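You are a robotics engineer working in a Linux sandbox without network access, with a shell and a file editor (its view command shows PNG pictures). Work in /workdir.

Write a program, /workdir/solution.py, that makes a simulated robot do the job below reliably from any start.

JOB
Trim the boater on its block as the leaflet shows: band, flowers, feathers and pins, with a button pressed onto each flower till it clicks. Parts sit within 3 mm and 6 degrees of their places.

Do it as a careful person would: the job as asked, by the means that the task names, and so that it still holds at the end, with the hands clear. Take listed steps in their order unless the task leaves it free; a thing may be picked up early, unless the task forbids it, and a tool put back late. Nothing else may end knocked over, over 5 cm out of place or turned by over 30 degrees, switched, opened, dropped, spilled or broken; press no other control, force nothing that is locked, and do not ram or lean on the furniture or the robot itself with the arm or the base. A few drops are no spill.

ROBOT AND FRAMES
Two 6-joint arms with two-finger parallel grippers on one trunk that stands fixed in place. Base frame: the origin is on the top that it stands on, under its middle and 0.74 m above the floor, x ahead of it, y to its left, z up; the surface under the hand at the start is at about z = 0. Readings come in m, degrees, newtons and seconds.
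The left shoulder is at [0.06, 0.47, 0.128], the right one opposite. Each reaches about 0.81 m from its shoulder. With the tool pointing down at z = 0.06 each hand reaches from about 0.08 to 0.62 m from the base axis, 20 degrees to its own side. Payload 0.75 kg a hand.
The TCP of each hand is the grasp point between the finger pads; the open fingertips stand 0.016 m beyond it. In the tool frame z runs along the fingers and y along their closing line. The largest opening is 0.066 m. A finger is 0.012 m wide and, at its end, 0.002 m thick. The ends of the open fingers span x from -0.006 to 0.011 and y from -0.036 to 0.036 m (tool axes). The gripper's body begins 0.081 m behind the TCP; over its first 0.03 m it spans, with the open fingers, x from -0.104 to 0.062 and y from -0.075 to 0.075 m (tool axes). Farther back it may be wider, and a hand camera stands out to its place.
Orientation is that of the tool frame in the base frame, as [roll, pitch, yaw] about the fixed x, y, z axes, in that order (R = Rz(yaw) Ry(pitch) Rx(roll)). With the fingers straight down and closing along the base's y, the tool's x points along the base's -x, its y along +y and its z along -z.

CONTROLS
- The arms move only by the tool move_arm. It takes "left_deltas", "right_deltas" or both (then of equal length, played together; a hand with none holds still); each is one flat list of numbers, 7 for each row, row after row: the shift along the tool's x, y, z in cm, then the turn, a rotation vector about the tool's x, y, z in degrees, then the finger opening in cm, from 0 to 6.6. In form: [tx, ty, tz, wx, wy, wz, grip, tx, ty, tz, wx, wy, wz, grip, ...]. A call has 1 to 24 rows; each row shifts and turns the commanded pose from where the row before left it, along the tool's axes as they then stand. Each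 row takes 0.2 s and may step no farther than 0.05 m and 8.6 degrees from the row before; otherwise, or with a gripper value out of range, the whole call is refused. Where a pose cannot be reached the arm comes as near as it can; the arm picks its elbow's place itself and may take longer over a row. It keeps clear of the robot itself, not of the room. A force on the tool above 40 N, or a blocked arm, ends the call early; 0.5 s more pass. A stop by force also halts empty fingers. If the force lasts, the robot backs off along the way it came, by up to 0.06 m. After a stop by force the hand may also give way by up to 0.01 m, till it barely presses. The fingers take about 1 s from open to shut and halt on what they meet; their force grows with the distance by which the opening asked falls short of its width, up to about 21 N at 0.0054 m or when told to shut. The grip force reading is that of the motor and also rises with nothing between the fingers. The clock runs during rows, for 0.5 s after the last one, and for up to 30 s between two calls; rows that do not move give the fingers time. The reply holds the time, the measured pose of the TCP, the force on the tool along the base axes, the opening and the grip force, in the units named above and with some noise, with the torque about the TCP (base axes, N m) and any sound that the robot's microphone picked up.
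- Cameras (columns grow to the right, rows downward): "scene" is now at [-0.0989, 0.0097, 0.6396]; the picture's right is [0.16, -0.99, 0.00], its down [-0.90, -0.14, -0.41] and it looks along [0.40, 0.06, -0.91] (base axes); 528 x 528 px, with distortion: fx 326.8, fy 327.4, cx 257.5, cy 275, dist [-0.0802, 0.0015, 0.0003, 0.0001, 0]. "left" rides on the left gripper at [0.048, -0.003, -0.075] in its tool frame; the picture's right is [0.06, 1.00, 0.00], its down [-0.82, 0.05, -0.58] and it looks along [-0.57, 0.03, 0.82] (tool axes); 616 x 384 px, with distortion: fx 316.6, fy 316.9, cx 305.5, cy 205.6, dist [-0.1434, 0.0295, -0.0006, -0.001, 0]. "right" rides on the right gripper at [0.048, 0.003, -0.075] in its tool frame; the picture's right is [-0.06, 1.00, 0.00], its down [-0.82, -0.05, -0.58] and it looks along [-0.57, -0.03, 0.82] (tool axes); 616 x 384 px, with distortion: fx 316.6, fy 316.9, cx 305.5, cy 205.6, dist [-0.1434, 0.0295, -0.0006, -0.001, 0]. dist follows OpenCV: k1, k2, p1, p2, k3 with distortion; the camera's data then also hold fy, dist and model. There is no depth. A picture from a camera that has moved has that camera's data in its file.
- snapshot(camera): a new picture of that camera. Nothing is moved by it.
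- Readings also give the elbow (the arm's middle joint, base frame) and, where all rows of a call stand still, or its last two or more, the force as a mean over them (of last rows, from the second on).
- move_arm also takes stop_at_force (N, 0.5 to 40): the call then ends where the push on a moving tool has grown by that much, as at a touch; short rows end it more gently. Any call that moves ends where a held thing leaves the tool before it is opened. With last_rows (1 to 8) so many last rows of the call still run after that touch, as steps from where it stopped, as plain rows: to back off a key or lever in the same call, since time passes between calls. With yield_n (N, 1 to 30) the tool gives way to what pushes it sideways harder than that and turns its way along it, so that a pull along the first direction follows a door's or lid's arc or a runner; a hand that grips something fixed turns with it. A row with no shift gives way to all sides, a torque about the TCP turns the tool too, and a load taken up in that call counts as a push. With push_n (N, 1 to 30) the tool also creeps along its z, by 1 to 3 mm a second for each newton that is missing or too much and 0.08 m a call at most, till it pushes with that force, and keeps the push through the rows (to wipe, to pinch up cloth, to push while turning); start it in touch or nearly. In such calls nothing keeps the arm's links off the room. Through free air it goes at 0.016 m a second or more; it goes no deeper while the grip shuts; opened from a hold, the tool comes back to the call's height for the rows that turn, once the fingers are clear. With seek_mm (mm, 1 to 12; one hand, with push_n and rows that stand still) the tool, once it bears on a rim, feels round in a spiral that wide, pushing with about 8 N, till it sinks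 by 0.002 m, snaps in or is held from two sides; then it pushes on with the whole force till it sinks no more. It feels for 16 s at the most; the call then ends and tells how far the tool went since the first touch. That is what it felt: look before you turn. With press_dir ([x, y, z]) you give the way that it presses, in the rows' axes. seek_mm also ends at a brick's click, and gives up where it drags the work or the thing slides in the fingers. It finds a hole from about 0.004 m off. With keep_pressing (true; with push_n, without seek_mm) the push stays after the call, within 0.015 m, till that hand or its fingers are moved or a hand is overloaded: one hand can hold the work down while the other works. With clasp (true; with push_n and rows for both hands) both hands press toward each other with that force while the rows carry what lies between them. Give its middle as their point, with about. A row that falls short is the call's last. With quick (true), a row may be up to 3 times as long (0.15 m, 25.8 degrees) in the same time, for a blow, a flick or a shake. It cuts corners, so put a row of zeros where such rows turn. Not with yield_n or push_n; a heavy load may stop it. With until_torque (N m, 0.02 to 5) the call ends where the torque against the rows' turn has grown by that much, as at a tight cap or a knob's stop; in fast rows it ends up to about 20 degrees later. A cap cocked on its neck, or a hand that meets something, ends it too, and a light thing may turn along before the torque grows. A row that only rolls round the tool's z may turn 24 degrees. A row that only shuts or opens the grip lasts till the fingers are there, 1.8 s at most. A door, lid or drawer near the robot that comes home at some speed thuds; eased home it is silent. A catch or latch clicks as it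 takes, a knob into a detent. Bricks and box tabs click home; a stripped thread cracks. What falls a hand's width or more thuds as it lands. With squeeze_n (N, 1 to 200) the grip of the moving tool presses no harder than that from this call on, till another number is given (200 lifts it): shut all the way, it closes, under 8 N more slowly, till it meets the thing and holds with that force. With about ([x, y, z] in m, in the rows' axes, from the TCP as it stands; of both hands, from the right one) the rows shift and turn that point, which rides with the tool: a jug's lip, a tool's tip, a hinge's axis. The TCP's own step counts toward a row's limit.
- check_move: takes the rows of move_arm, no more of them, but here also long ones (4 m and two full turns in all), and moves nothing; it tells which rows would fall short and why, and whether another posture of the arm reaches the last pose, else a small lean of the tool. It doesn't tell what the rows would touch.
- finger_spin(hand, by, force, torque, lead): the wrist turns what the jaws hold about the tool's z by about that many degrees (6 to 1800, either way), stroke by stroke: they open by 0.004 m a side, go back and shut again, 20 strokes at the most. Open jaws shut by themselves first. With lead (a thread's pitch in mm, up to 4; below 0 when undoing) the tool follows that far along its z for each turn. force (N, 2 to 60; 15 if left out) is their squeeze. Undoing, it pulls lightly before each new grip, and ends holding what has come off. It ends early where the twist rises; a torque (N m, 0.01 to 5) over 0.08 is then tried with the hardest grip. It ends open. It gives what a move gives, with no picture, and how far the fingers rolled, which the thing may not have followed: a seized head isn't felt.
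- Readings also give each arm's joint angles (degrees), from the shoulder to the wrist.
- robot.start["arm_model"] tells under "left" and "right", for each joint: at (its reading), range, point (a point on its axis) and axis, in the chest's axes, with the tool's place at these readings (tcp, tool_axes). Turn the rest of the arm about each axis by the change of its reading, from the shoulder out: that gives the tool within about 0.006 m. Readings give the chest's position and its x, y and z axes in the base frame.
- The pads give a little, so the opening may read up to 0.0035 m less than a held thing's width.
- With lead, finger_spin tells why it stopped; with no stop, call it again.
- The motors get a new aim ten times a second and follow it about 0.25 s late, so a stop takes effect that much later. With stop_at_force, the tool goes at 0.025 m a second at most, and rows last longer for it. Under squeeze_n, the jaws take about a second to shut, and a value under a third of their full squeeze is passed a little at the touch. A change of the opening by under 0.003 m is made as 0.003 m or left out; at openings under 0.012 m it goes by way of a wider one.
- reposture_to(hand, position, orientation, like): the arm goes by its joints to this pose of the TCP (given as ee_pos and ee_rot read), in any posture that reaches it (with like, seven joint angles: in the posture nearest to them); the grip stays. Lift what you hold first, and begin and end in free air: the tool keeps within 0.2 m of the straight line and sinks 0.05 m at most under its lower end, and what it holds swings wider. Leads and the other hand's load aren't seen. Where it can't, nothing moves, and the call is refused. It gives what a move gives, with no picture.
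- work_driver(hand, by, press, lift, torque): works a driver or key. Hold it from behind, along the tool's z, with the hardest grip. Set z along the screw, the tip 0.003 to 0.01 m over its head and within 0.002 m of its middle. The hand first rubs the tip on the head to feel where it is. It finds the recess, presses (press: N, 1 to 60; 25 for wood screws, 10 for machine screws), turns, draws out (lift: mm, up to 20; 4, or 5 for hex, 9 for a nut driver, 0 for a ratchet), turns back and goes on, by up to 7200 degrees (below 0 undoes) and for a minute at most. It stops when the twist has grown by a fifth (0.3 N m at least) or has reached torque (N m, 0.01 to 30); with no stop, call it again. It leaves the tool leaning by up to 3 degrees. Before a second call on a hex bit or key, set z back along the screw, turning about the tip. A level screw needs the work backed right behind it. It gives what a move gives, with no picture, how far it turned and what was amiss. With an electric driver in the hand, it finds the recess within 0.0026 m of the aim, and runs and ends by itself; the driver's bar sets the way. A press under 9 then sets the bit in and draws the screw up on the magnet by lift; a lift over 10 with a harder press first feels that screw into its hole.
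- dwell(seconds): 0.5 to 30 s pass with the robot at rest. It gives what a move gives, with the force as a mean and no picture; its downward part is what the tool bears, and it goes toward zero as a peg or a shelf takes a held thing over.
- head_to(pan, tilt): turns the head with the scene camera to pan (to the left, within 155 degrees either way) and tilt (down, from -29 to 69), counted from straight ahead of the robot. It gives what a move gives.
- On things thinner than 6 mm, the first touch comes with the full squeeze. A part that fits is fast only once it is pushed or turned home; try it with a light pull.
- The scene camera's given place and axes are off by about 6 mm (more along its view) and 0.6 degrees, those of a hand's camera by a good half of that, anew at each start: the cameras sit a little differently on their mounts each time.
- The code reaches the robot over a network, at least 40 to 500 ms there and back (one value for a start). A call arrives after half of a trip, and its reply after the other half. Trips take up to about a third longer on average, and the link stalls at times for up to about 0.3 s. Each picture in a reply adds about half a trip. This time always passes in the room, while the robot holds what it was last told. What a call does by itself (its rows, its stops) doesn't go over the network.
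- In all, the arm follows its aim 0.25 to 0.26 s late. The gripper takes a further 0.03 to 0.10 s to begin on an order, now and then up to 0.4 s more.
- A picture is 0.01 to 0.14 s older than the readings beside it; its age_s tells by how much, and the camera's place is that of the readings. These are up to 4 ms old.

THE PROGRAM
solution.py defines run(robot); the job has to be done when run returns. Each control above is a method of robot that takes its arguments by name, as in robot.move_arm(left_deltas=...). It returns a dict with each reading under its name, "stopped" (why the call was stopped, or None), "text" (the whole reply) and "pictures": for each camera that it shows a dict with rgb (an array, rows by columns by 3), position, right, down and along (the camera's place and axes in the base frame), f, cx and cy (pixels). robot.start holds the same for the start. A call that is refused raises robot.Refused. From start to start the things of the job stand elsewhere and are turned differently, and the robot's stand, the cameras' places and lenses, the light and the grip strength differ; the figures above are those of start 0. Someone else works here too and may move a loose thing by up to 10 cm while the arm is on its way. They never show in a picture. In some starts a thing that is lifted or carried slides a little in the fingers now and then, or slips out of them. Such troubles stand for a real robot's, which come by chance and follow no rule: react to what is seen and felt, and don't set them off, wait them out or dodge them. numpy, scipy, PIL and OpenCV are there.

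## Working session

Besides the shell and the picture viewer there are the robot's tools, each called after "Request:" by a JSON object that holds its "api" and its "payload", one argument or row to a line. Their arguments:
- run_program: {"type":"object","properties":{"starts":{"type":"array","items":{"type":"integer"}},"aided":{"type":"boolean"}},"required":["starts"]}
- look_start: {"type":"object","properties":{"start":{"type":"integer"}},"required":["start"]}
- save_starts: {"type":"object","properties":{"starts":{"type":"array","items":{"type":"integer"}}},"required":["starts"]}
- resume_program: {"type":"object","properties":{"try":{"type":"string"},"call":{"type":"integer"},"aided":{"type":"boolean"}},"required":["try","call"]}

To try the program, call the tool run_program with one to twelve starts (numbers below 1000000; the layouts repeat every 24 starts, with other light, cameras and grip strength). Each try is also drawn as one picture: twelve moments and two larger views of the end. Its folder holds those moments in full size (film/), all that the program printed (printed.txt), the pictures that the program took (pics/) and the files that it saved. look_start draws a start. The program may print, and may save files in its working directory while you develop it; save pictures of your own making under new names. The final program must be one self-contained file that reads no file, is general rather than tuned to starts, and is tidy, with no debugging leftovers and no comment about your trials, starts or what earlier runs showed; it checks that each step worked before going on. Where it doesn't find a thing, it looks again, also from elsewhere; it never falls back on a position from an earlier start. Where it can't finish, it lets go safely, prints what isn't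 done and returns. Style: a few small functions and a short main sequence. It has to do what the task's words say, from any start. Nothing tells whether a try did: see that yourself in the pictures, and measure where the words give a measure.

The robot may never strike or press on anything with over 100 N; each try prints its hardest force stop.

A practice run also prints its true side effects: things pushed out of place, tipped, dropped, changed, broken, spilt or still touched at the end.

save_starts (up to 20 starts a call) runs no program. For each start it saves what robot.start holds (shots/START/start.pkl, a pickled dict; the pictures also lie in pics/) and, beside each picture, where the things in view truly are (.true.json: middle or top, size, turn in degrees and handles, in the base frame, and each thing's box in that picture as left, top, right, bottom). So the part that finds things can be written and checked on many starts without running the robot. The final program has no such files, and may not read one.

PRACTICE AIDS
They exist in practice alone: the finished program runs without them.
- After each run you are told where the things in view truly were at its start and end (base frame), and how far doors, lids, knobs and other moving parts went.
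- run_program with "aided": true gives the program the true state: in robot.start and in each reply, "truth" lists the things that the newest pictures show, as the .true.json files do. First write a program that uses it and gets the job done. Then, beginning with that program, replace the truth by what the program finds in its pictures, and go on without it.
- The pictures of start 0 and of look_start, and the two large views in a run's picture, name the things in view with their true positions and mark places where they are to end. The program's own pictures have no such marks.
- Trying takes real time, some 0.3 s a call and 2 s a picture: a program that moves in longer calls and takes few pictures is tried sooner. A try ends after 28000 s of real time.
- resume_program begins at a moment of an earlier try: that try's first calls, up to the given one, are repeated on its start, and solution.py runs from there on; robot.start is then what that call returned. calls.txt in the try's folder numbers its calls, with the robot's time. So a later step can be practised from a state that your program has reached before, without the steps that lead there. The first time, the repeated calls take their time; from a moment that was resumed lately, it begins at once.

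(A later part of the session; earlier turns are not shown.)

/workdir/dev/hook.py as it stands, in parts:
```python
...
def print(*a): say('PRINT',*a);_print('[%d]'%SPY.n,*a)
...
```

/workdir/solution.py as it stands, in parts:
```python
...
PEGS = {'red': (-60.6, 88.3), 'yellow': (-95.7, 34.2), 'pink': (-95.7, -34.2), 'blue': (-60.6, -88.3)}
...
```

View /workdir/runs/072_start622/film.png

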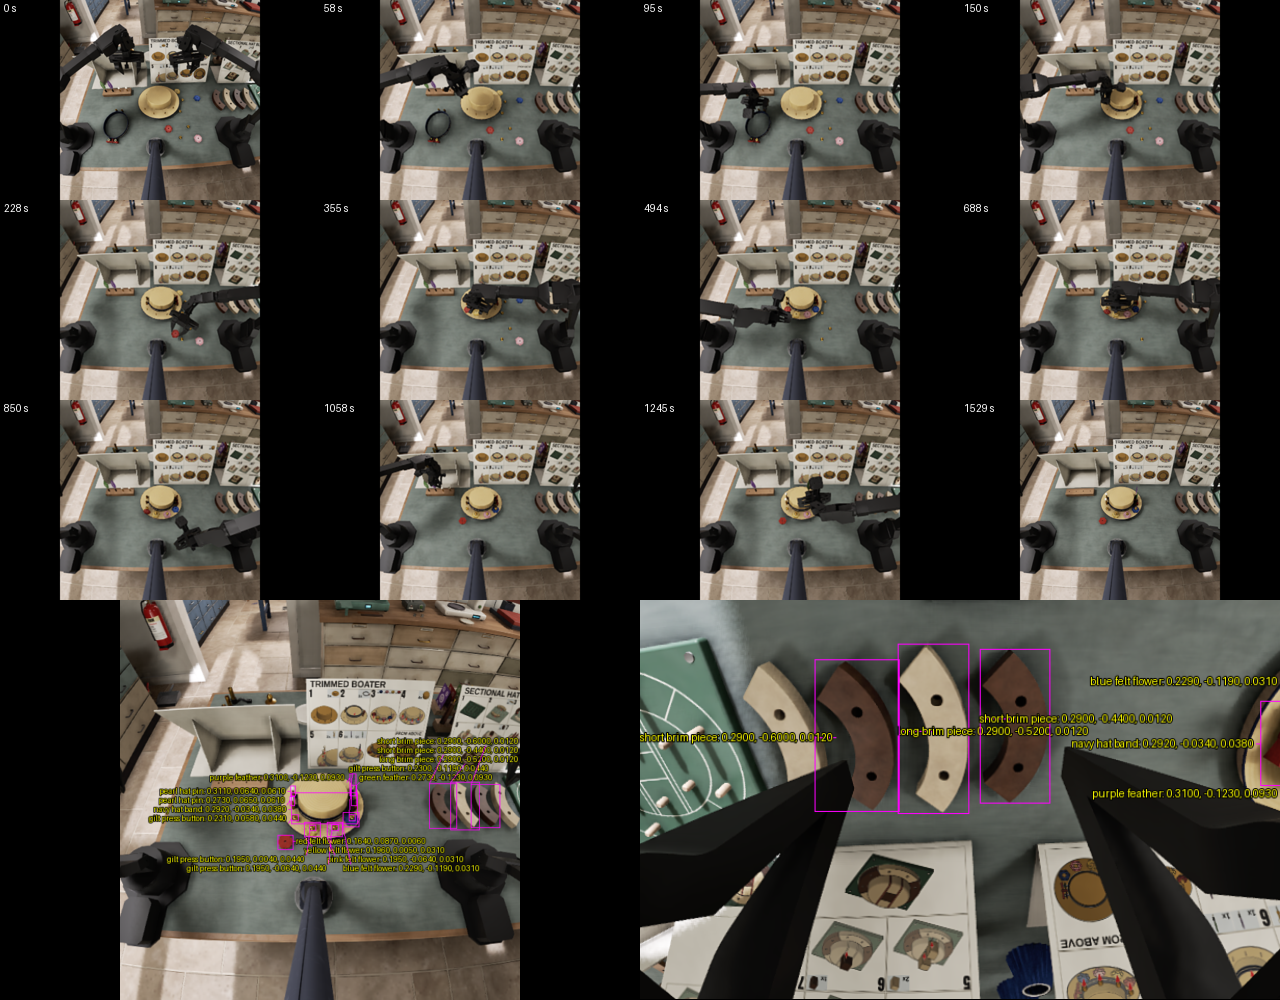

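```bash
cd /workdir && ls runs/072_start622/pics | head -8; awk '$2>780 && $2<1060' runs/072_start622/calls.txt | awk '{printf "%s:%s:%s ", $1,$2,substr($4,1,4)}'; echo; ls runs/072_start622/pics | grep png | tr '\n' ' '; ls runs/072_start622/film
```

```text
000_left.json
000_left.png
000_right.json
000_right.png
000_scene.json
000_scene.png
006_scene.json
006_scene.png
434:780.8:move 435:782.1:move 436:783.3:move 437:783.4:snap 438:786.0:move 439:787.4:move 440:788.6:move 441:788.6:snap 442:791.7:move 443:791.8:snap 444:794.0:move 445:795.4:move 446:795.5:snap 447:797.8:move 448:797.9:snap 449:800.4:move 450:801.8:move 451:803.0:move 452:803.0:snap 453:805.8:move 454:807.5:move 455:808.7:move 456:810.5:move 457:810.5:snap 458:815.1:move 459:816.7:move 460:816.7:snap 461:819.1:move 462:820.5:move 463:821.9:move 464:823.3:move 465:824.5:move 466:825.6:move 467:827.3:move 468:829.0:move 469:831.9:move 470:834.7:move 471:834.8:snap 472:840.8:move 473:840.9:snap 474:843.9:move 475:844.0:snap 476:846.3:move 477:847.6:move 478:849.0:move 479:850.4:move 480:851.6:move 481:853.3:move 482:854.5:move 483:856.3:move 484:856.4:snap 485:860.9:move 486:860.9:snap 487:863.7:move 488:864.9:move 489:866.3:move 490:867.5:move 491:867.6:snap 492:870.2:move 493:871.4:move 494:872.6:move 495:873.8:move 496:873.9:snap 497:876.8:move 498:878.2:move 499:879.4:move 500:879.4:snap 501:882.0:move 502:883.8:move 503:884.9:move 504:886.7:move 505:886.8:snap 506:892.7:move 507:894.2:move 508:894.3:snap 509:896.9:move 510:898.3:move 511:899.7:move 512:901.0:move 513:902.2:move 514:903.4:move 515:905.0:move 516:907.7:move 517:911.1:move 518:913.9:move 519:915.7:move 520:915.8:snap 521:919.9:move 522:922.1:move 523:924.8:move 524:926.8:move 525:926.9:snap 526:931.1:move 527:936.5:move 528:938.9:move 529:940.8:move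 530:947.6:move 531:947.7:snap 532:952.5:move 533:952.5:snap 534:955.5:move 535:955.6:snap 536:958.0:move 537:959.4:move 538:960.8:move 539:962.0:move 540:963.1:move 541:967.3:move 542:969.3:move 543:970.5:move 544:972.3:move 545:975.0:move 546:978.5:move 547:978.5:snap 548:984.3:move 549:984.3:snap 550:991.8:move 551:991.9:snap 552:997.2:move 553:997.2:snap 554:1003.4:move 555:1005.6:move 556:1008.0:move 557:1009.7:move 558:1009.8:snap 559:1017.2:move 560:1019.8:move 561:1026.7:move 562:1026.8:snap 563:1034.5:move 564:1041.6:move 565:1043.0:move 566:1043.0:snap 567:1049.5:move 568:1049.6:snap 569:1055.8:move 570:1055.9:snap 571:1058.4:move 572:1058.5:snap 
000_left.png 000_right.png 000_scene.png 006_scene.png 009_right.png 012_right.png 018_right.png 024_left.png 027_left.png 030_left.png 033_scene.png 037_left.png 040_left.png 051_left.png 056_left.png 062_left.png 064_left.png 075_left.png 081_left.png 084_left.png 090_left.png 095_left.png 101_left.png 103_left.png 111_scene.png 115_right.png 117_right.png 132_right.png 134_right.png 137_right.png 145_right.png 146_right.png 150_right.png 159_left.png 161_left.png 170_left.png 172_left.png 177_left.png 183_left.png 188_left.png 192_left.png 197_right.png 199_right.png 209_right.png 213_right.png 219_right.png 224_right.png 228_right.png 232_right.png 235_right.png 237_right.png 246_right.png 249_right.png 254_right.png 258_right.png 262_right.png 266_right.png 271_right.png 273_right.png 282_right.png 286_right.png 290_right.png 294_right.png 299_right.png 303_right.png 309_left.png 313_right.png 315_right.png 324_right.png 328_right.png 333_right.png 337_right.png 341_right.png 343_right.png 347_right.png 352_right.png 356_right.png 362_right.png 365_right.png 379_left.png 383_right.png 385_right.png 393_right.png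 396_right.png 400_right.png 404_right.png 409_right.png 414_right.png 417_right.png 426_right.png 430_right.png 432_right.png 440_right.png 445_right.png 450_right.png 460_right.png 464_right.png 466_right.png 469_right.png 473_right.png 477_right.png 479_right.png 482_right.png 486_right.png 490_right.png 492_right.png 495_right.png 497_right.png 501_right.png 507_right.png 510_right.png 521_right.png 523_right.png 525_right.png 535_right.png 537_right.png 542_right.png 547_right.png 551_right.png 556_right.png 559_right.png 572_right.png 577_right.png 584_left.png 586_left.png 588_left.png 600_left.png 602_left.png 604_left.png 606_left.png 612_left.png 616_right.png 620_left.png 622_left.png 624_left.png 627_left.png 636_left.png 640_left.png 645_left.png 649_left.png 653_left.png 658_left.png 660_left.png 663_left.png 665_left.png 674_left.png 676_left.png 681_left.png 686_left.png 691_left.png 696_left.png 698_left.png 702_left.png 704_left.png 721_right.png 723_right.png 737_right.png 742_right.png 747_right.png 754_right.png 761_right.png 764_left.png 767_left.png 769_left.png 782_right.png 784_right.png 798_right.png 803_right.png 808_right.png 813_right.png 818_right.png 822_left.png 824_left.png 826_left.png 828_left.png 833_left.png 838_right.png 842_left.png 844_left.png 846_left.png 850_right.png 852_right.png 00_0s.png
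01_58s.png
02_95s.png
03_150s.png
04_228s.png
05_355s.png
06_494s.png
07_688s.png
08_850s.png
09_1058s.png
10_1245s.png
11_1529s.png
```

```bash
cd /workdir && cat runs/072_start622/pics/584_left.json | head -c 900; echo; python3 - <<'P'
import cv2,glob,numpy as np,os
fs=[f for f in sorted(glob.glob('runs/072_start622/pics/*.png')) if 572<=int(os.path.basename(f)[:3])<=627]
ims=[]
for f in fs:
    im=cv2.resize(cv2.imread(f),(480,300),interpolation=cv2.INTER_AREA);cv2.putText(im,os.path.basename(f),(3,14),0,.5,(0,255,255),1);ims.append(im)
while len(ims)%3: ims.append(np.zeros_like(ims[0]))
cv2.imwrite('pics/a.png',np.vstack([np.hstack(ims[i:i+3]) for i in range(0,len(ims),3)]))
P
```

```text
{"position": [0.2527, 0.2046, 0.155], "right": [0.9959, -0.0757, -0.0498], "down": [0.0168, -0.3861, 0.9223], "along": [-0.089, -0.9193, -0.3833], "f": 316.6, "cx": 305.5, "cy": 205.6, "fy": 316.9, "dist": [-0.1434, 0.0295, -0.0006, -0.001, 0], "model": "radial", "age_s": 0.033}
```

View /workdir/pics/a.png

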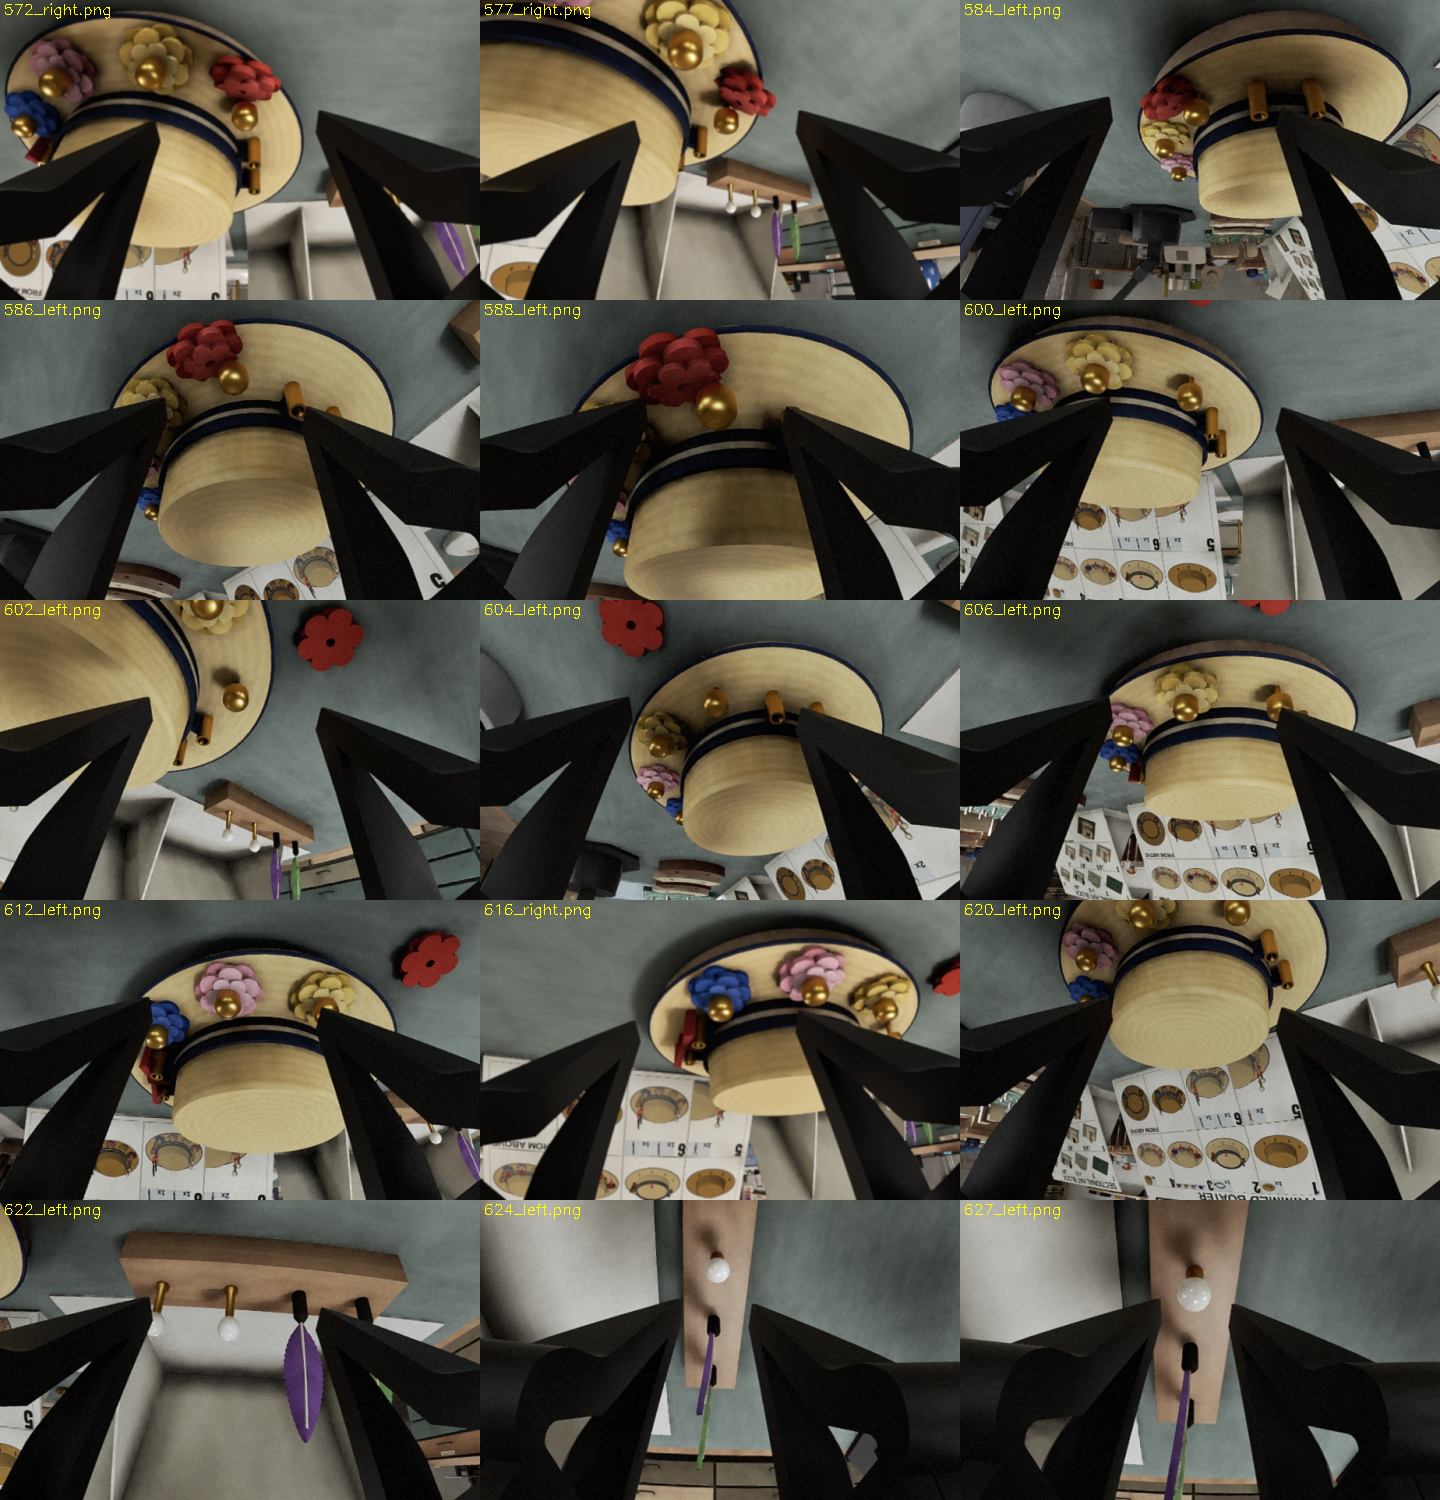

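```bash
cd /workdir && cat > dev/mp.py <<'P'
import cv2,glob,numpy as np,os,sys
run,a,b=sys.argv[1],int(sys.argv[2]),int(sys.argv[3]);w=int(sys.argv[4]) if len(sys.argv)>4 else 400;c=int(sys.argv[5]) if len(sys.argv)>5 else 4
fs=[f for f in sorted(glob.glob(f'runs/{run}/pics/*.png')) if a<=int(os.path.basename(f)[:3])<=b and 'scene' not in f]
ims=[]
for f in fs:
    im=cv2.resize(cv2.imread(f),(w,w*5//8),interpolation=cv2.INTER_AREA);cv2.putText(im,os.path.basename(f),(3,14),0,.5,(0,255,255),1);ims.append(im)
while len(ims)%c: ims.append(np.zeros_like(ims[0]))
cv2.imwrite('pics/a.png',np.vstack([np.hstack(ims[i:i+c]) for i in range(0,len(ims),c)]))
P
python3 dev/mp.py 072_start622 303 385
```

```text
(no output)
```

View /workdir/pics/a.png

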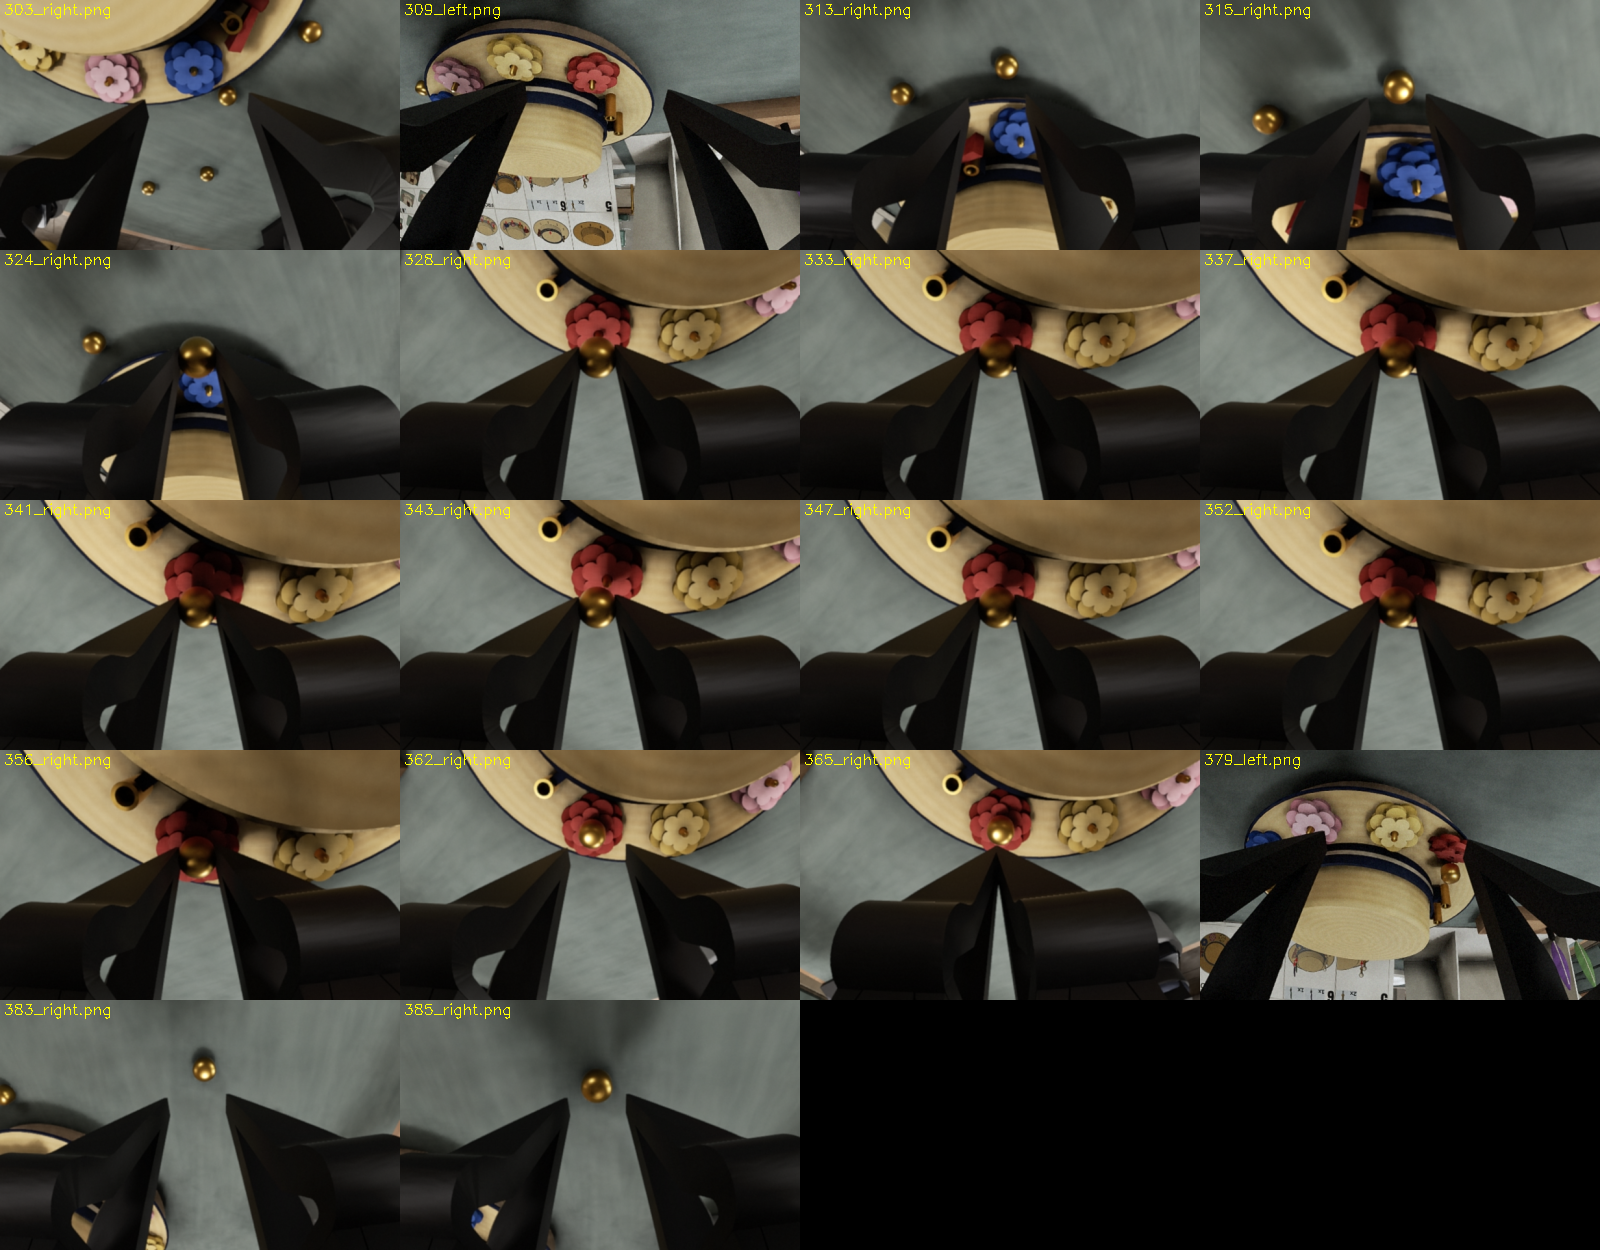

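```bash
cd /workdir && python3 - <<'P'
import cv2,numpy as np
R='runs/072_start622/pics/'
L=[('192_left',None),('309_left',(240,55,360,165)),('328_right',(245,50,365,160)),('343_right',(258,45,378,155)),('347_right',(245,50,365,160)),('362_right',(238,55,358,165)),('365_right',(248,55,368,165)),('379_left',(325,95,445,205)),('393_right',None),('396_right',None),('430_right',None),('586_left',(215,10,335,120))]
ims=[]
for n,c in L:
    im=cv2.imread(R+n+'.png')
    if c is None:
        b,g,r=[im[...,i].astype(int) for i in range(3)]
        m=(r>70)&(r>2.2*g)&(r>2.2*b)
        if m.sum()<30: continue
        k,lab,st,ce=cv2.connectedComponentsWithStats(m.astype('u1'));i=1+np.argmax(st[1:,4]);x,y=ce[i].astype(int)
        x=min(max(x,60),556);y=min(max(y,55),329);c=(x-60,y-55,x+60,y+55)
    im=cv2.resize(im[c[1]:c[3],c[0]:c[2]],(384,352),interpolation=cv2.INTER_CUBIC);cv2.putText(im,n,(3,14),0,.5,(0,255,255),1);ims.append(im)
while len(ims)%4: ims.append(np.zeros_like(ims[0]))
cv2.imwrite('pics/a.png',np.vstack([np.hstack(ims[i:i+4]) for i in range(0,len(ims),4)]))
P
awk '$2>560 && $2<660' runs/072_start622/calls.txt | awk '{printf "%s:%s:%s ", $1,$2,substr($4,1,4)}'; echo; cat src/d_arm.py | sed -n '95,250p'
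```

```text
305:562.2:move 306:563.6:move 307:564.8:move 308:565.9:move 309:566.0:snap 310:568.8:move 311:570.2:move 312:571.4:move 313:571.4:snap 314:574.2:move 315:576.0:move 316:577.2:move 317:579.0:move 318:579.0:snap 319:584.0:move 320:585.5:move 321:585.6:snap 322:588.4:move 323:589.7:move 324:591.1:move 325:592.5:move 326:594.0:move 327:596.6:move 328:598.5:move 329:604.0:move 330:606.6:move 331:608.4:move 332:615.8:move 333:617.8:move 334:617.9:snap 335:627.0:move 336:629.0:move 337:633.6:move 338:633.7:snap 339:635.9:move 340:636.0:snap 341:637.6:move 342:639.0:move 343:640.4:move 344:641.7:move 345:643.5:move 346:644.7:move 347:646.6:move 348:646.7:snap 349:652.8:move 350:652.9:snap 351:655.5:move 352:656.9:move 353:658.3:move 354:658.3:snap 

    def pose(self, q=None):
        error = self.belief[self.side]
        tool = links(self.side, (self.q if q is None else q) + error[:6])[1]
        return shift(*error[6:9]) @ tool @ from_step(self.belief[self.side + ' play'])

    def aim(self, T):
        """The joint readings at which the tool truly has the pose T."""
        error = self.belief[self.side]
        return joints(self.side, shift(*-error[6:9]) @ T @ from_step(-self.belief[self.side + ' play'])) - error[:6]

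    def mount(self):
        s = SIDE[self.side]
        return (shift(48, -3 * s, -74.7) @ turn('z', 90 - 3.45 * s) @ turn('x', -35.1)
                @ from_step(self.belief[self.side][9:]))

    def other(self):
        return next(arm for arm in self.cell.arms if arm is not self)

    def load(self):
        return next((t for t in self.cell.things.values() if t.carrier is self), None)

    def bodies(self):
        elbow = links(self.side, self.q)[0]
        return hand_bodies(self.pose(), self.width) + [(elbow, FOREARM_SOLIDS),
                                                       (elbow @ turn('y', 90 - self.q[2]), UPPER_ARM_SOLIDS)]

    def snapshot(self):
        picture = self.cell.robot.snapshot(camera=self.side)['pictures'][self.side]
        fingers = both_fingers(FINGER_TIP, self.width) + both_fingers(FINGER_ROOT, self.width)
        return View(self, picture, lambda: self.pose() @ self.mount(), [apply(inv(self.mount()), p) for p in fingers])

    def send(self, poses, **options):
        """Command these poses, in rows that the robot accepts; return why it stopped, if it did."""
        rows = []
        for T in poses:
            whole = to_step(inv(self.command) @ T)
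            for left in range(int(max(norm(whole[:3]) / 48, norm(whole[3:]) / 8.3)) + 1, 0, -1):
                step = to_step(inv(self.command) @ T) / left
                self.command = self.command @ from_step(step)
                rows.append([*step[:3] / 10, *step[3:], self.opening / 10])
        for first in range(0, len(rows), 24):
            deltas = [float(v) for row in rows[first:first + 24] for v in row]
            self.cell.note(self.cell.robot.move_arm(**{self.side + '_deltas': deltas}, **options))
            if self.cell.reply['stopped']:
                self.command, self.drag, self.sag = links(self.side, self.q)[1], np.zeros(6), np.zeros(6)
                return self.cell.reply['stopped']
            if any('out of reach' in key for key in self.cell.reply):
                self.rejoin()
                return 'a pose was out of reach'

    def rejoin(self):
        """A row that falls short leaves the commanded pose unknown, so set it anew where the arm is."""
        self.command, self.drag, self.sag = shift(0, 0, 4) @ links(self.side, self.q)[1], np.zeros(6), np.zeros(6)
        angles = Rotation.from_matrix(self.command[:3, :3]).as_euler('xyz', degrees=True)
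        self.cell.note(self.cell.robot.reposture_to(
            hand=self.side, position=(place(self.command) / 1000).tolist(), orientation=angles.tolist(),
            like=list(self.cell.reply[self.side + '_joint angles'])))

    def follow(self, path, push=None, rest=2):
        """Take the joints along a path. In free air, learn from where they come to rest; in touch,
        bear down with `push` newtons, all the way or point by point."""
        poses, before = [], self.q
        tips = place(self.pose(self.q + np.vstack([np.zeros(6), np.eye(6)])) @ PADS)
        strain = np.degrees(tips[0, 2] - tips[1:, 2]) / STIFFNESS
        for q, force in zip(path, np.broadcast_to(push or 0, len(path))):
            self.drag = np.clip(self.drag + (q - before) / 0.2, -1, 1)
            command = q + self.sag + self.drag * FRICTION + force * strain
            poses.append(links(self.side, np.clip(command, *JOINT_STOPS.T))[1])
            before = q
        stop = self.send(poses + poses[-1:] * rest)
        if stop:
            raise Trouble(f'the {self.side} arm was stopped: {stop}')
        if push is None:
            self.sag = np.clip(self.sag + before - self.q, -3, 3)

    def line(self, T, pace=10, **options):
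        """Move straight to T, by `pace` millimetres a row."""
        start = self.pose()
        step = to_step(inv(start) @ T)
        count = int(max(norm(step[:3]) / pace, norm(step[3:]) / 4)) + 1
        self.follow([self.aim(start @ from_step(step * (k + 1) / count)) for k in range(count)], **options)

    def descend(self, T, tip=place(PADS), within=0.6, slack=0.8, stride=8, along=(0, 0, -1), patience=20):
        """Come to T along a downward direction, with the point `tip` of the tool on course. If
        something holds it back by more than `patience`, return the height that is left."""
        goal, along, owed, sag = apply(T, [tip])[0], np.divide(along, -along[2]), 0.0, self.sag
        for _ in range(45):
            at = apply(self.pose(), [tip])[0]
            height = at[2] - goal[2]
            aside = norm((goal - max(height, 0) * along - at)[:2])
            if height < slack and (aside < within or height < -4):
                break
            drop = 0 if height < slack else min(max(height / 2, 3.5), height, stride)
            course = goal - max(height - drop, 0) * along
            askew, slanted = to_step(T @ inv(self.pose()))[3:], T[2, 2] > -0.7
            if aside > 4 or drop > 6 or slanted and norm(askew) > 2.5:
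                self.line(shift(*course - goal) @ T, 8)
            else:
                self.steer(at, course, drop * along, 0 if slanted else askew[2])
            owed = max(0, owed + drop + apply(self.pose(), [tip])[0, 2] - at[2])
            within += 0.1 * (not drop)
            if owed > min(patience, 6 + drop) or (owed > 3 and self.cell.reply[self.side + '_wrist_force'][2] > 15):
                self.sag = sag
                self.line(self.pose(), push=0)
                break
            sag = self.sag if owed < 1 else sag
        return apply(self.pose(), [tip])[0, 2] - goal[2]

    def steer(self, at, course, sink, yaw):
        """Sink a little, and swing the point that is `at` onto its course. The heavy joints stick
        and slip, so they only ever sink, and the swing is left to the wrist."""
        now = self.pose()
        wrist = apply(now, [(0, 0, -HAND)])[0]
        error = course - at - sink - np.cross([0, 0, np.radians(yaw)], at - wrist)
        swing = np.degrees([-error[1], error[0]]) / min((at - wrist)[2], -100)
        self.drag[1:3] *= 1 if sink.any() else 0.7
        self.line(shift(*wrist + sink) @ from_step(0.85 * np.r_[0, 0, 0, swing, yaw]) @ shift(*-wrist) @ now, 3)

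    def grip(self, opening, **options):
        self.opening = float(np.clip(opening, 0, 66))
        self.send([self.command] * 5, **options)

    def points(self, path, width, load=()):
        """For each set of joint angles, points of the hand with its load, and of the forearm's axis."""
        return (apply(self.pose(path), np.vstack([hand_points(width), *load])),
                apply(links(self.side, path)[0], [[x, 0, 0] for x in range(0, 301, 50)]))

    def travel(self, T, gap=20):
        """Go to T through free air, by the joints."""
        held = self.load()
        bodies, load = self.cell.bodies(self, held), [apply(held.local(), held.cloud)] if held else []

        def clearance(path):
            hand, forearm = self.points(path, max(self.width, self.opening), load)
            return np.hstack([gaps_to(bodies, hand), hand[..., 2] - 10, gaps_to(bodies, forearm) - 35]).min(1)

        start, goal = self.q, self.aim(T)
        ends, best, corners = clearance(np.array([start, goal])) - 2, -np.inf, None
        if joint_margin(goal) < -3 or ends[1] < -6:
            raise Trouble(f'the {self.side} arm cannot get there')
        for vias in self.detours(start, goal):
            way = [start, *vias, goal]
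            path = np.vstack([self.leg(a, b) for a, b in zip(way, way[1:])])
            along = np.cumsum(norm(np.diff(place(self.pose(np.vstack([start, path]))), axis=0), axis=1))
            slack = np.clip(np.minimum(along, along[-1] - along) / 70 - 0.5, 0, 1)
            least = np.minimum(np.interp(along, (0, along[-1]), ends) if along[-1] < 70 else
                               np.where(along < along[-1] / 2, *ends), gap)
            spare = (clearance(path) - least - slack * (gap - least)).min()
            if spare > best:
                best, corners = spare, way
            if best > -1:
                break
        if best < -gap / 2:
            raise Trouble(f'the {self.side} arm finds no free way')
        for a, b in zip(corners, corners[1:]):
```

View /workdir/pics/a.png

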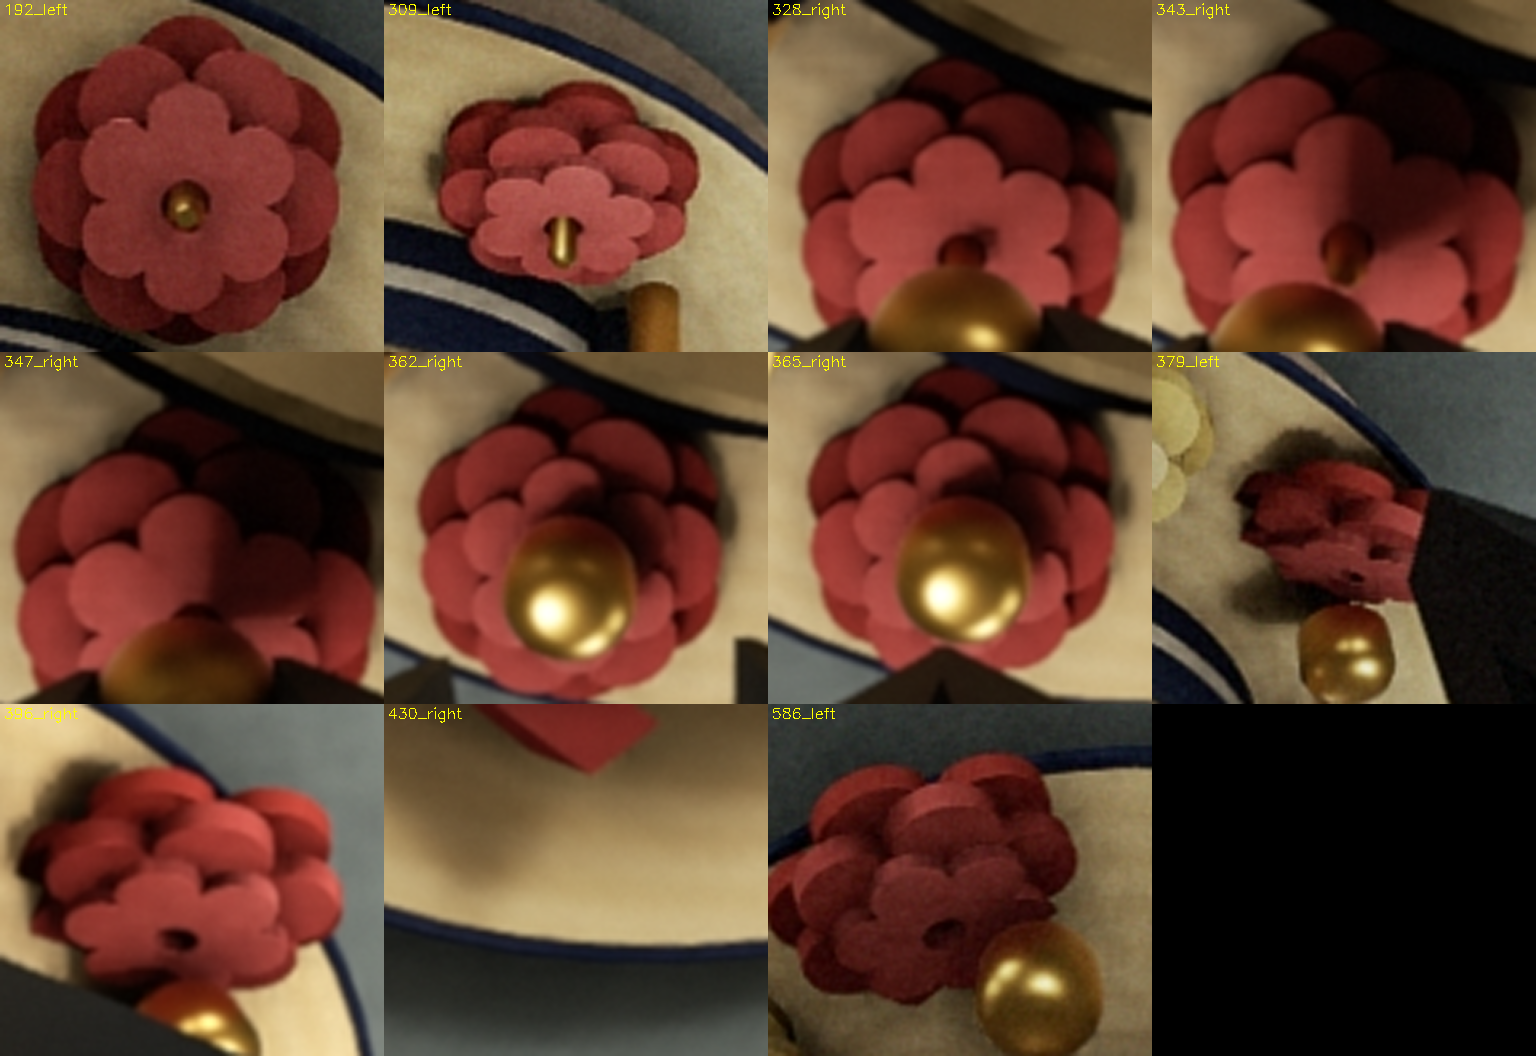

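```bash
cd /workdir && cat > dev/m72.py <<'P'
import numpy as np, solution as S
# band(x,y,yaw) green(x,y,yaw) purple(x,y,yaw) pins(x,y,x,y) flowers r,y,p,b (x,y,yaw) buttons r,y,p,b (x,y), true values of the end, mm
D={612:((343,-35,-89),(325,-124,1),(363,-123,1),((361,64),(323,65)),((281,58,-30),(246,3,90),(246,-65,-89),(282,-119,150)),((281,58),(246,3),(247,-65),(282,-119))),
613:((293,-34,-90),(274,-122,2),(312,-122,1),((311,65),(273,65)),((232,58,89),(196,4,-29),(197,-65,150),(232,-119,148)),((231,58),(196,3),(197,-65),(232,-119))),
614:((341,15,-90),(322,-74,1),(360,-74,0),((360,113),(322,113)),((281,108,150),(246,54,89),(245,-16,-150),(281,-70,-150)),((281,108),(246,53),(246,-15),(281,-69))),
615:((342,16,-90),(323,-73,1),(361,-73,3),((360,115),(322,115)),((281,108,90),(245,54,-91),(246,-15,-30),(281,-69,-30)),((281,109),(246,54),(246,-15),(282,-69))),
616:((342,15,-89),(324,-74,2),(361,-73,2),((359,115),(321,114)),((280,107,-29),(246,52,-28),(246,-16,150),(283,-71,-28)),((280,107),(246,52),(246,-17),(283,-70))),
617:((344,15,-89),(326,-73,2),(364,-73,2),((361,115),(323,114)),((279,107,-89),(246,53,32),(247,-16,-88),(283,-70,150)),((280,107),(246,52),(247,-17),(284,-70))),
618:((342,16,-90),(324,-72,3),(361,-72,0),((360,115),(323,115)),((280,108,-29),(245,54,-30),(245,-15,-88),(281,-69,-31)),((280,108),(245,54),(246,-15),(281,-69))),
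619:((342,15,-90),(322,-73,1),(360,-74,2),((361,115),(324,115)),((282,108,150),(246,54,-30),(246,-15,90),(281,-70,30)),((282,108),(246,54),(246,-15),(281,-69))),
620:((342,15,-89),(325,-75,1),(363,-73,0),((360,114),(322,113)),((281,108,-91),(246,54,-149),(246,-15,-150),(282,-69,150)),((281,108),(246,54),(247,-15),(282,-69))),
621:((342,17,-91),(320,-72,1),(359,-72,-1),((363,115),(325,116)),((283,111,-90),(247,57,29),(246,-12,29),(280,-67,-151)),((283,110),(247,57),(246,-12),(280,-67))),
623:((293,-35,-89),(275,-124,0),(312,-123,4),((310,64),(272,64)),((228,57,152),(194,1,-28),(198,-67,-28),(235,-121,-28)),((229,56),(195,1),(197,-68),(234,-121)))}
P=np.array(list(S.PEGS.values()),float);print(S.PEGS)
loc={}
for k,(band,g,p,pins,fl,bt) in D.items():
    B=np.array(bt,float);a=(P-P.mean(0))@[1,1j];b=(B-B.mean(0))@[1,1j];r=(b*a.conj()).sum();r/=abs(r)
    o=B.mean(0)@[1,1j]-r*(P.mean(0)@[1,1j]);yaw=np.degrees(np.angle(r));f=lambda q:(q[0]+1j*q[1]-o)/r
    loc[k]=(np.array([f(q) for q in (band,g,p,*pins,*fl)]),np.array([band[2]+90-yaw,g[2]-yaw,p[2]-yaw]+[(q[2]-yaw)%60-30 for q in fl]),yaw)
ref=np.mean([v[0] for v in loc.values()],0);ref[5:]=P@[1,1j];print(np.round(ref,1))
for k,(q,t,yaw) in loc.items(): print(k,'hat %.1f deg'%yaw,'worst %.1f mm'%abs(q-ref).max(),'worst %.1f deg'%abs(t).max())
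P
PYTHONPATH=. python3 dev/m72.py; python3 - <<'P'
import cv2,glob,numpy as np
ims=[]
for s in range(612,624):
    f=sorted(glob.glob(f'runs/072_start{s}/film/*.png'))[-1];im=cv2.imread(f);h,w=im.shape[:2]
    im=cv2.resize(im[int(h*.33):int(h*.68),int(w*.28):int(w*.72)],(400,318),interpolation=cv2.INTER_CUBIC);cv2.putText(im,str(s),(3,16),0,.6,(0,255,255),2);ims.append(im)
cv2.imwrite('pics/a.png',np.vstack([np.hstack(ims[i:i+4]) for i in range(0,12,4)]))
P
cmp solution.py runs/072_start623/solution.py && echo same
```

```text
same
Traceback (most recent call last):
  File "/workdir/dev/m72.py", line 1, in <module>
    import numpy as np, solution as S
  File "/workdir/solution.py", line 12, in <module>
    import cv2
ModuleNotFoundError: No module named 'cv2'
```

View /workdir/pics/a.png

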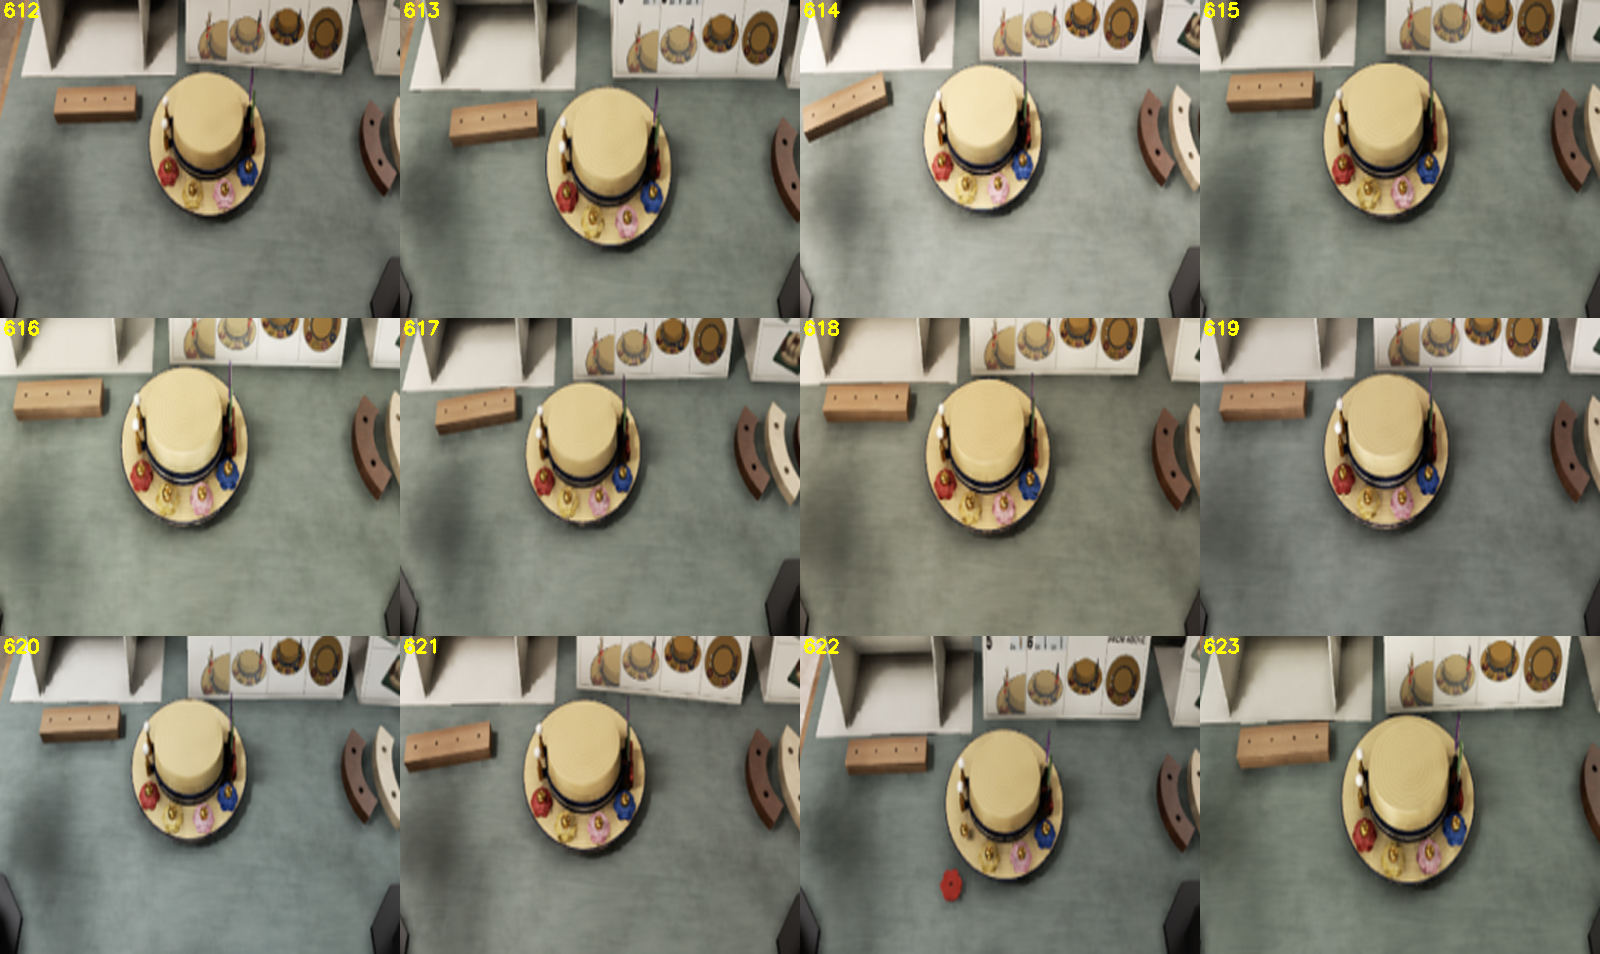

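```bash
cd /workdir && python3 - < dev/m72.py; sed -n 1,22p solution.py; grep -n -i -E "start [0-9]|trial|earlier run|TODO|XXX" solution.py
```

```text
{'red': (-60.6, 88.3), 'yellow': (-95.7, 34.2), 'pink': (-95.7, -34.2), 'blue': (-60.6, -88.3)}
[  0.4 -4.3j -19. -92.9j  18.9-92.8j  19.3+94.7j -18.5+94.9j -60.6+88.3j
 -95.7+34.2j -95.7-34.2j -60.6-88.3j]
612 hat 0.4 deg worst 1.4 mm worst 0.6 deg
613 hat 0.4 deg worst 1.2 mm worst 2.4 deg
614 hat 0.1 deg worst 1.5 mm worst 1.1 deg
615 hat 0.3 deg worst 1.0 mm worst 2.7 deg
616 hat 0.9 deg worst 1.2 mm worst 1.1 deg
617 hat 1.3 deg worst 1.4 mm worst 1.3 deg
618 hat 0.4 deg worst 1.6 mm worst 2.6 deg
619 hat -0.3 deg worst 1.4 mm worst 2.3 deg
620 hat 0.4 deg worst 2.3 mm worst 1.4 deg
621 hat -1.0 deg worst 1.6 mm worst 2.0 deg
623 hat 1.6 deg worst 1.6 mm worst 2.4 deg
"""Trim a boater as its leaflet shows: band, flowers, press buttons, pins, feathers.

Lengths are in millimetres, angles in degrees, poses are 4 x 4 matrices. The arms' readings
are some degrees off, so every picture is used to refine one joint estimate of the arms' errors
and of the parts' poses, by laying the parts' known outlines on the edges in the picture.
"""
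from collections import namedtuple
from contextlib import suppress
from functools import partial
from operator import itemgetter

import cv2
import numpy as np
from scipy.spatial import ConvexHull
from scipy.spatial.transform import Rotation

norm = np.linalg.norm
inv = np.linalg.inv
rng = np.random.default_rng(0)


# ---------------------------------------------------------------- geometry
1252:    def merit(trial):
1253:        cloud = apply(trial[-1], part.cloud)
1255:        astray = norm(part.mark(trial[-1]) - point) / (radius + 10)
1256:        return trial[0] / (1 + astray ** 2 + (gap / (20 if gap > 0 else 10)) ** 2)
1259:        trials = [promise(views, part, T, reach + 2 + radius / 8) for T in poses]
1260:        return [T for _, T in sorted(trials, key=merit, reverse=True)[:count]]
1998:def trim(todo, last):
2000:    What stays in `todo` is not done."""
2003:        while todo and attach(todo[0]):
2004:            todo.pop(0)
2005:        if todo or settings == [part.settings for part in last]:
2007:        todo += last
2023:    todo = first + last
2029:        trim(todo, last)
2034:    undone = [part.name for part in first + last if part in todo or part in last and part.unsure]
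2035:    undone += ['a button has popped off'] * (not todo and cell.clicks < len(PEGS))
```

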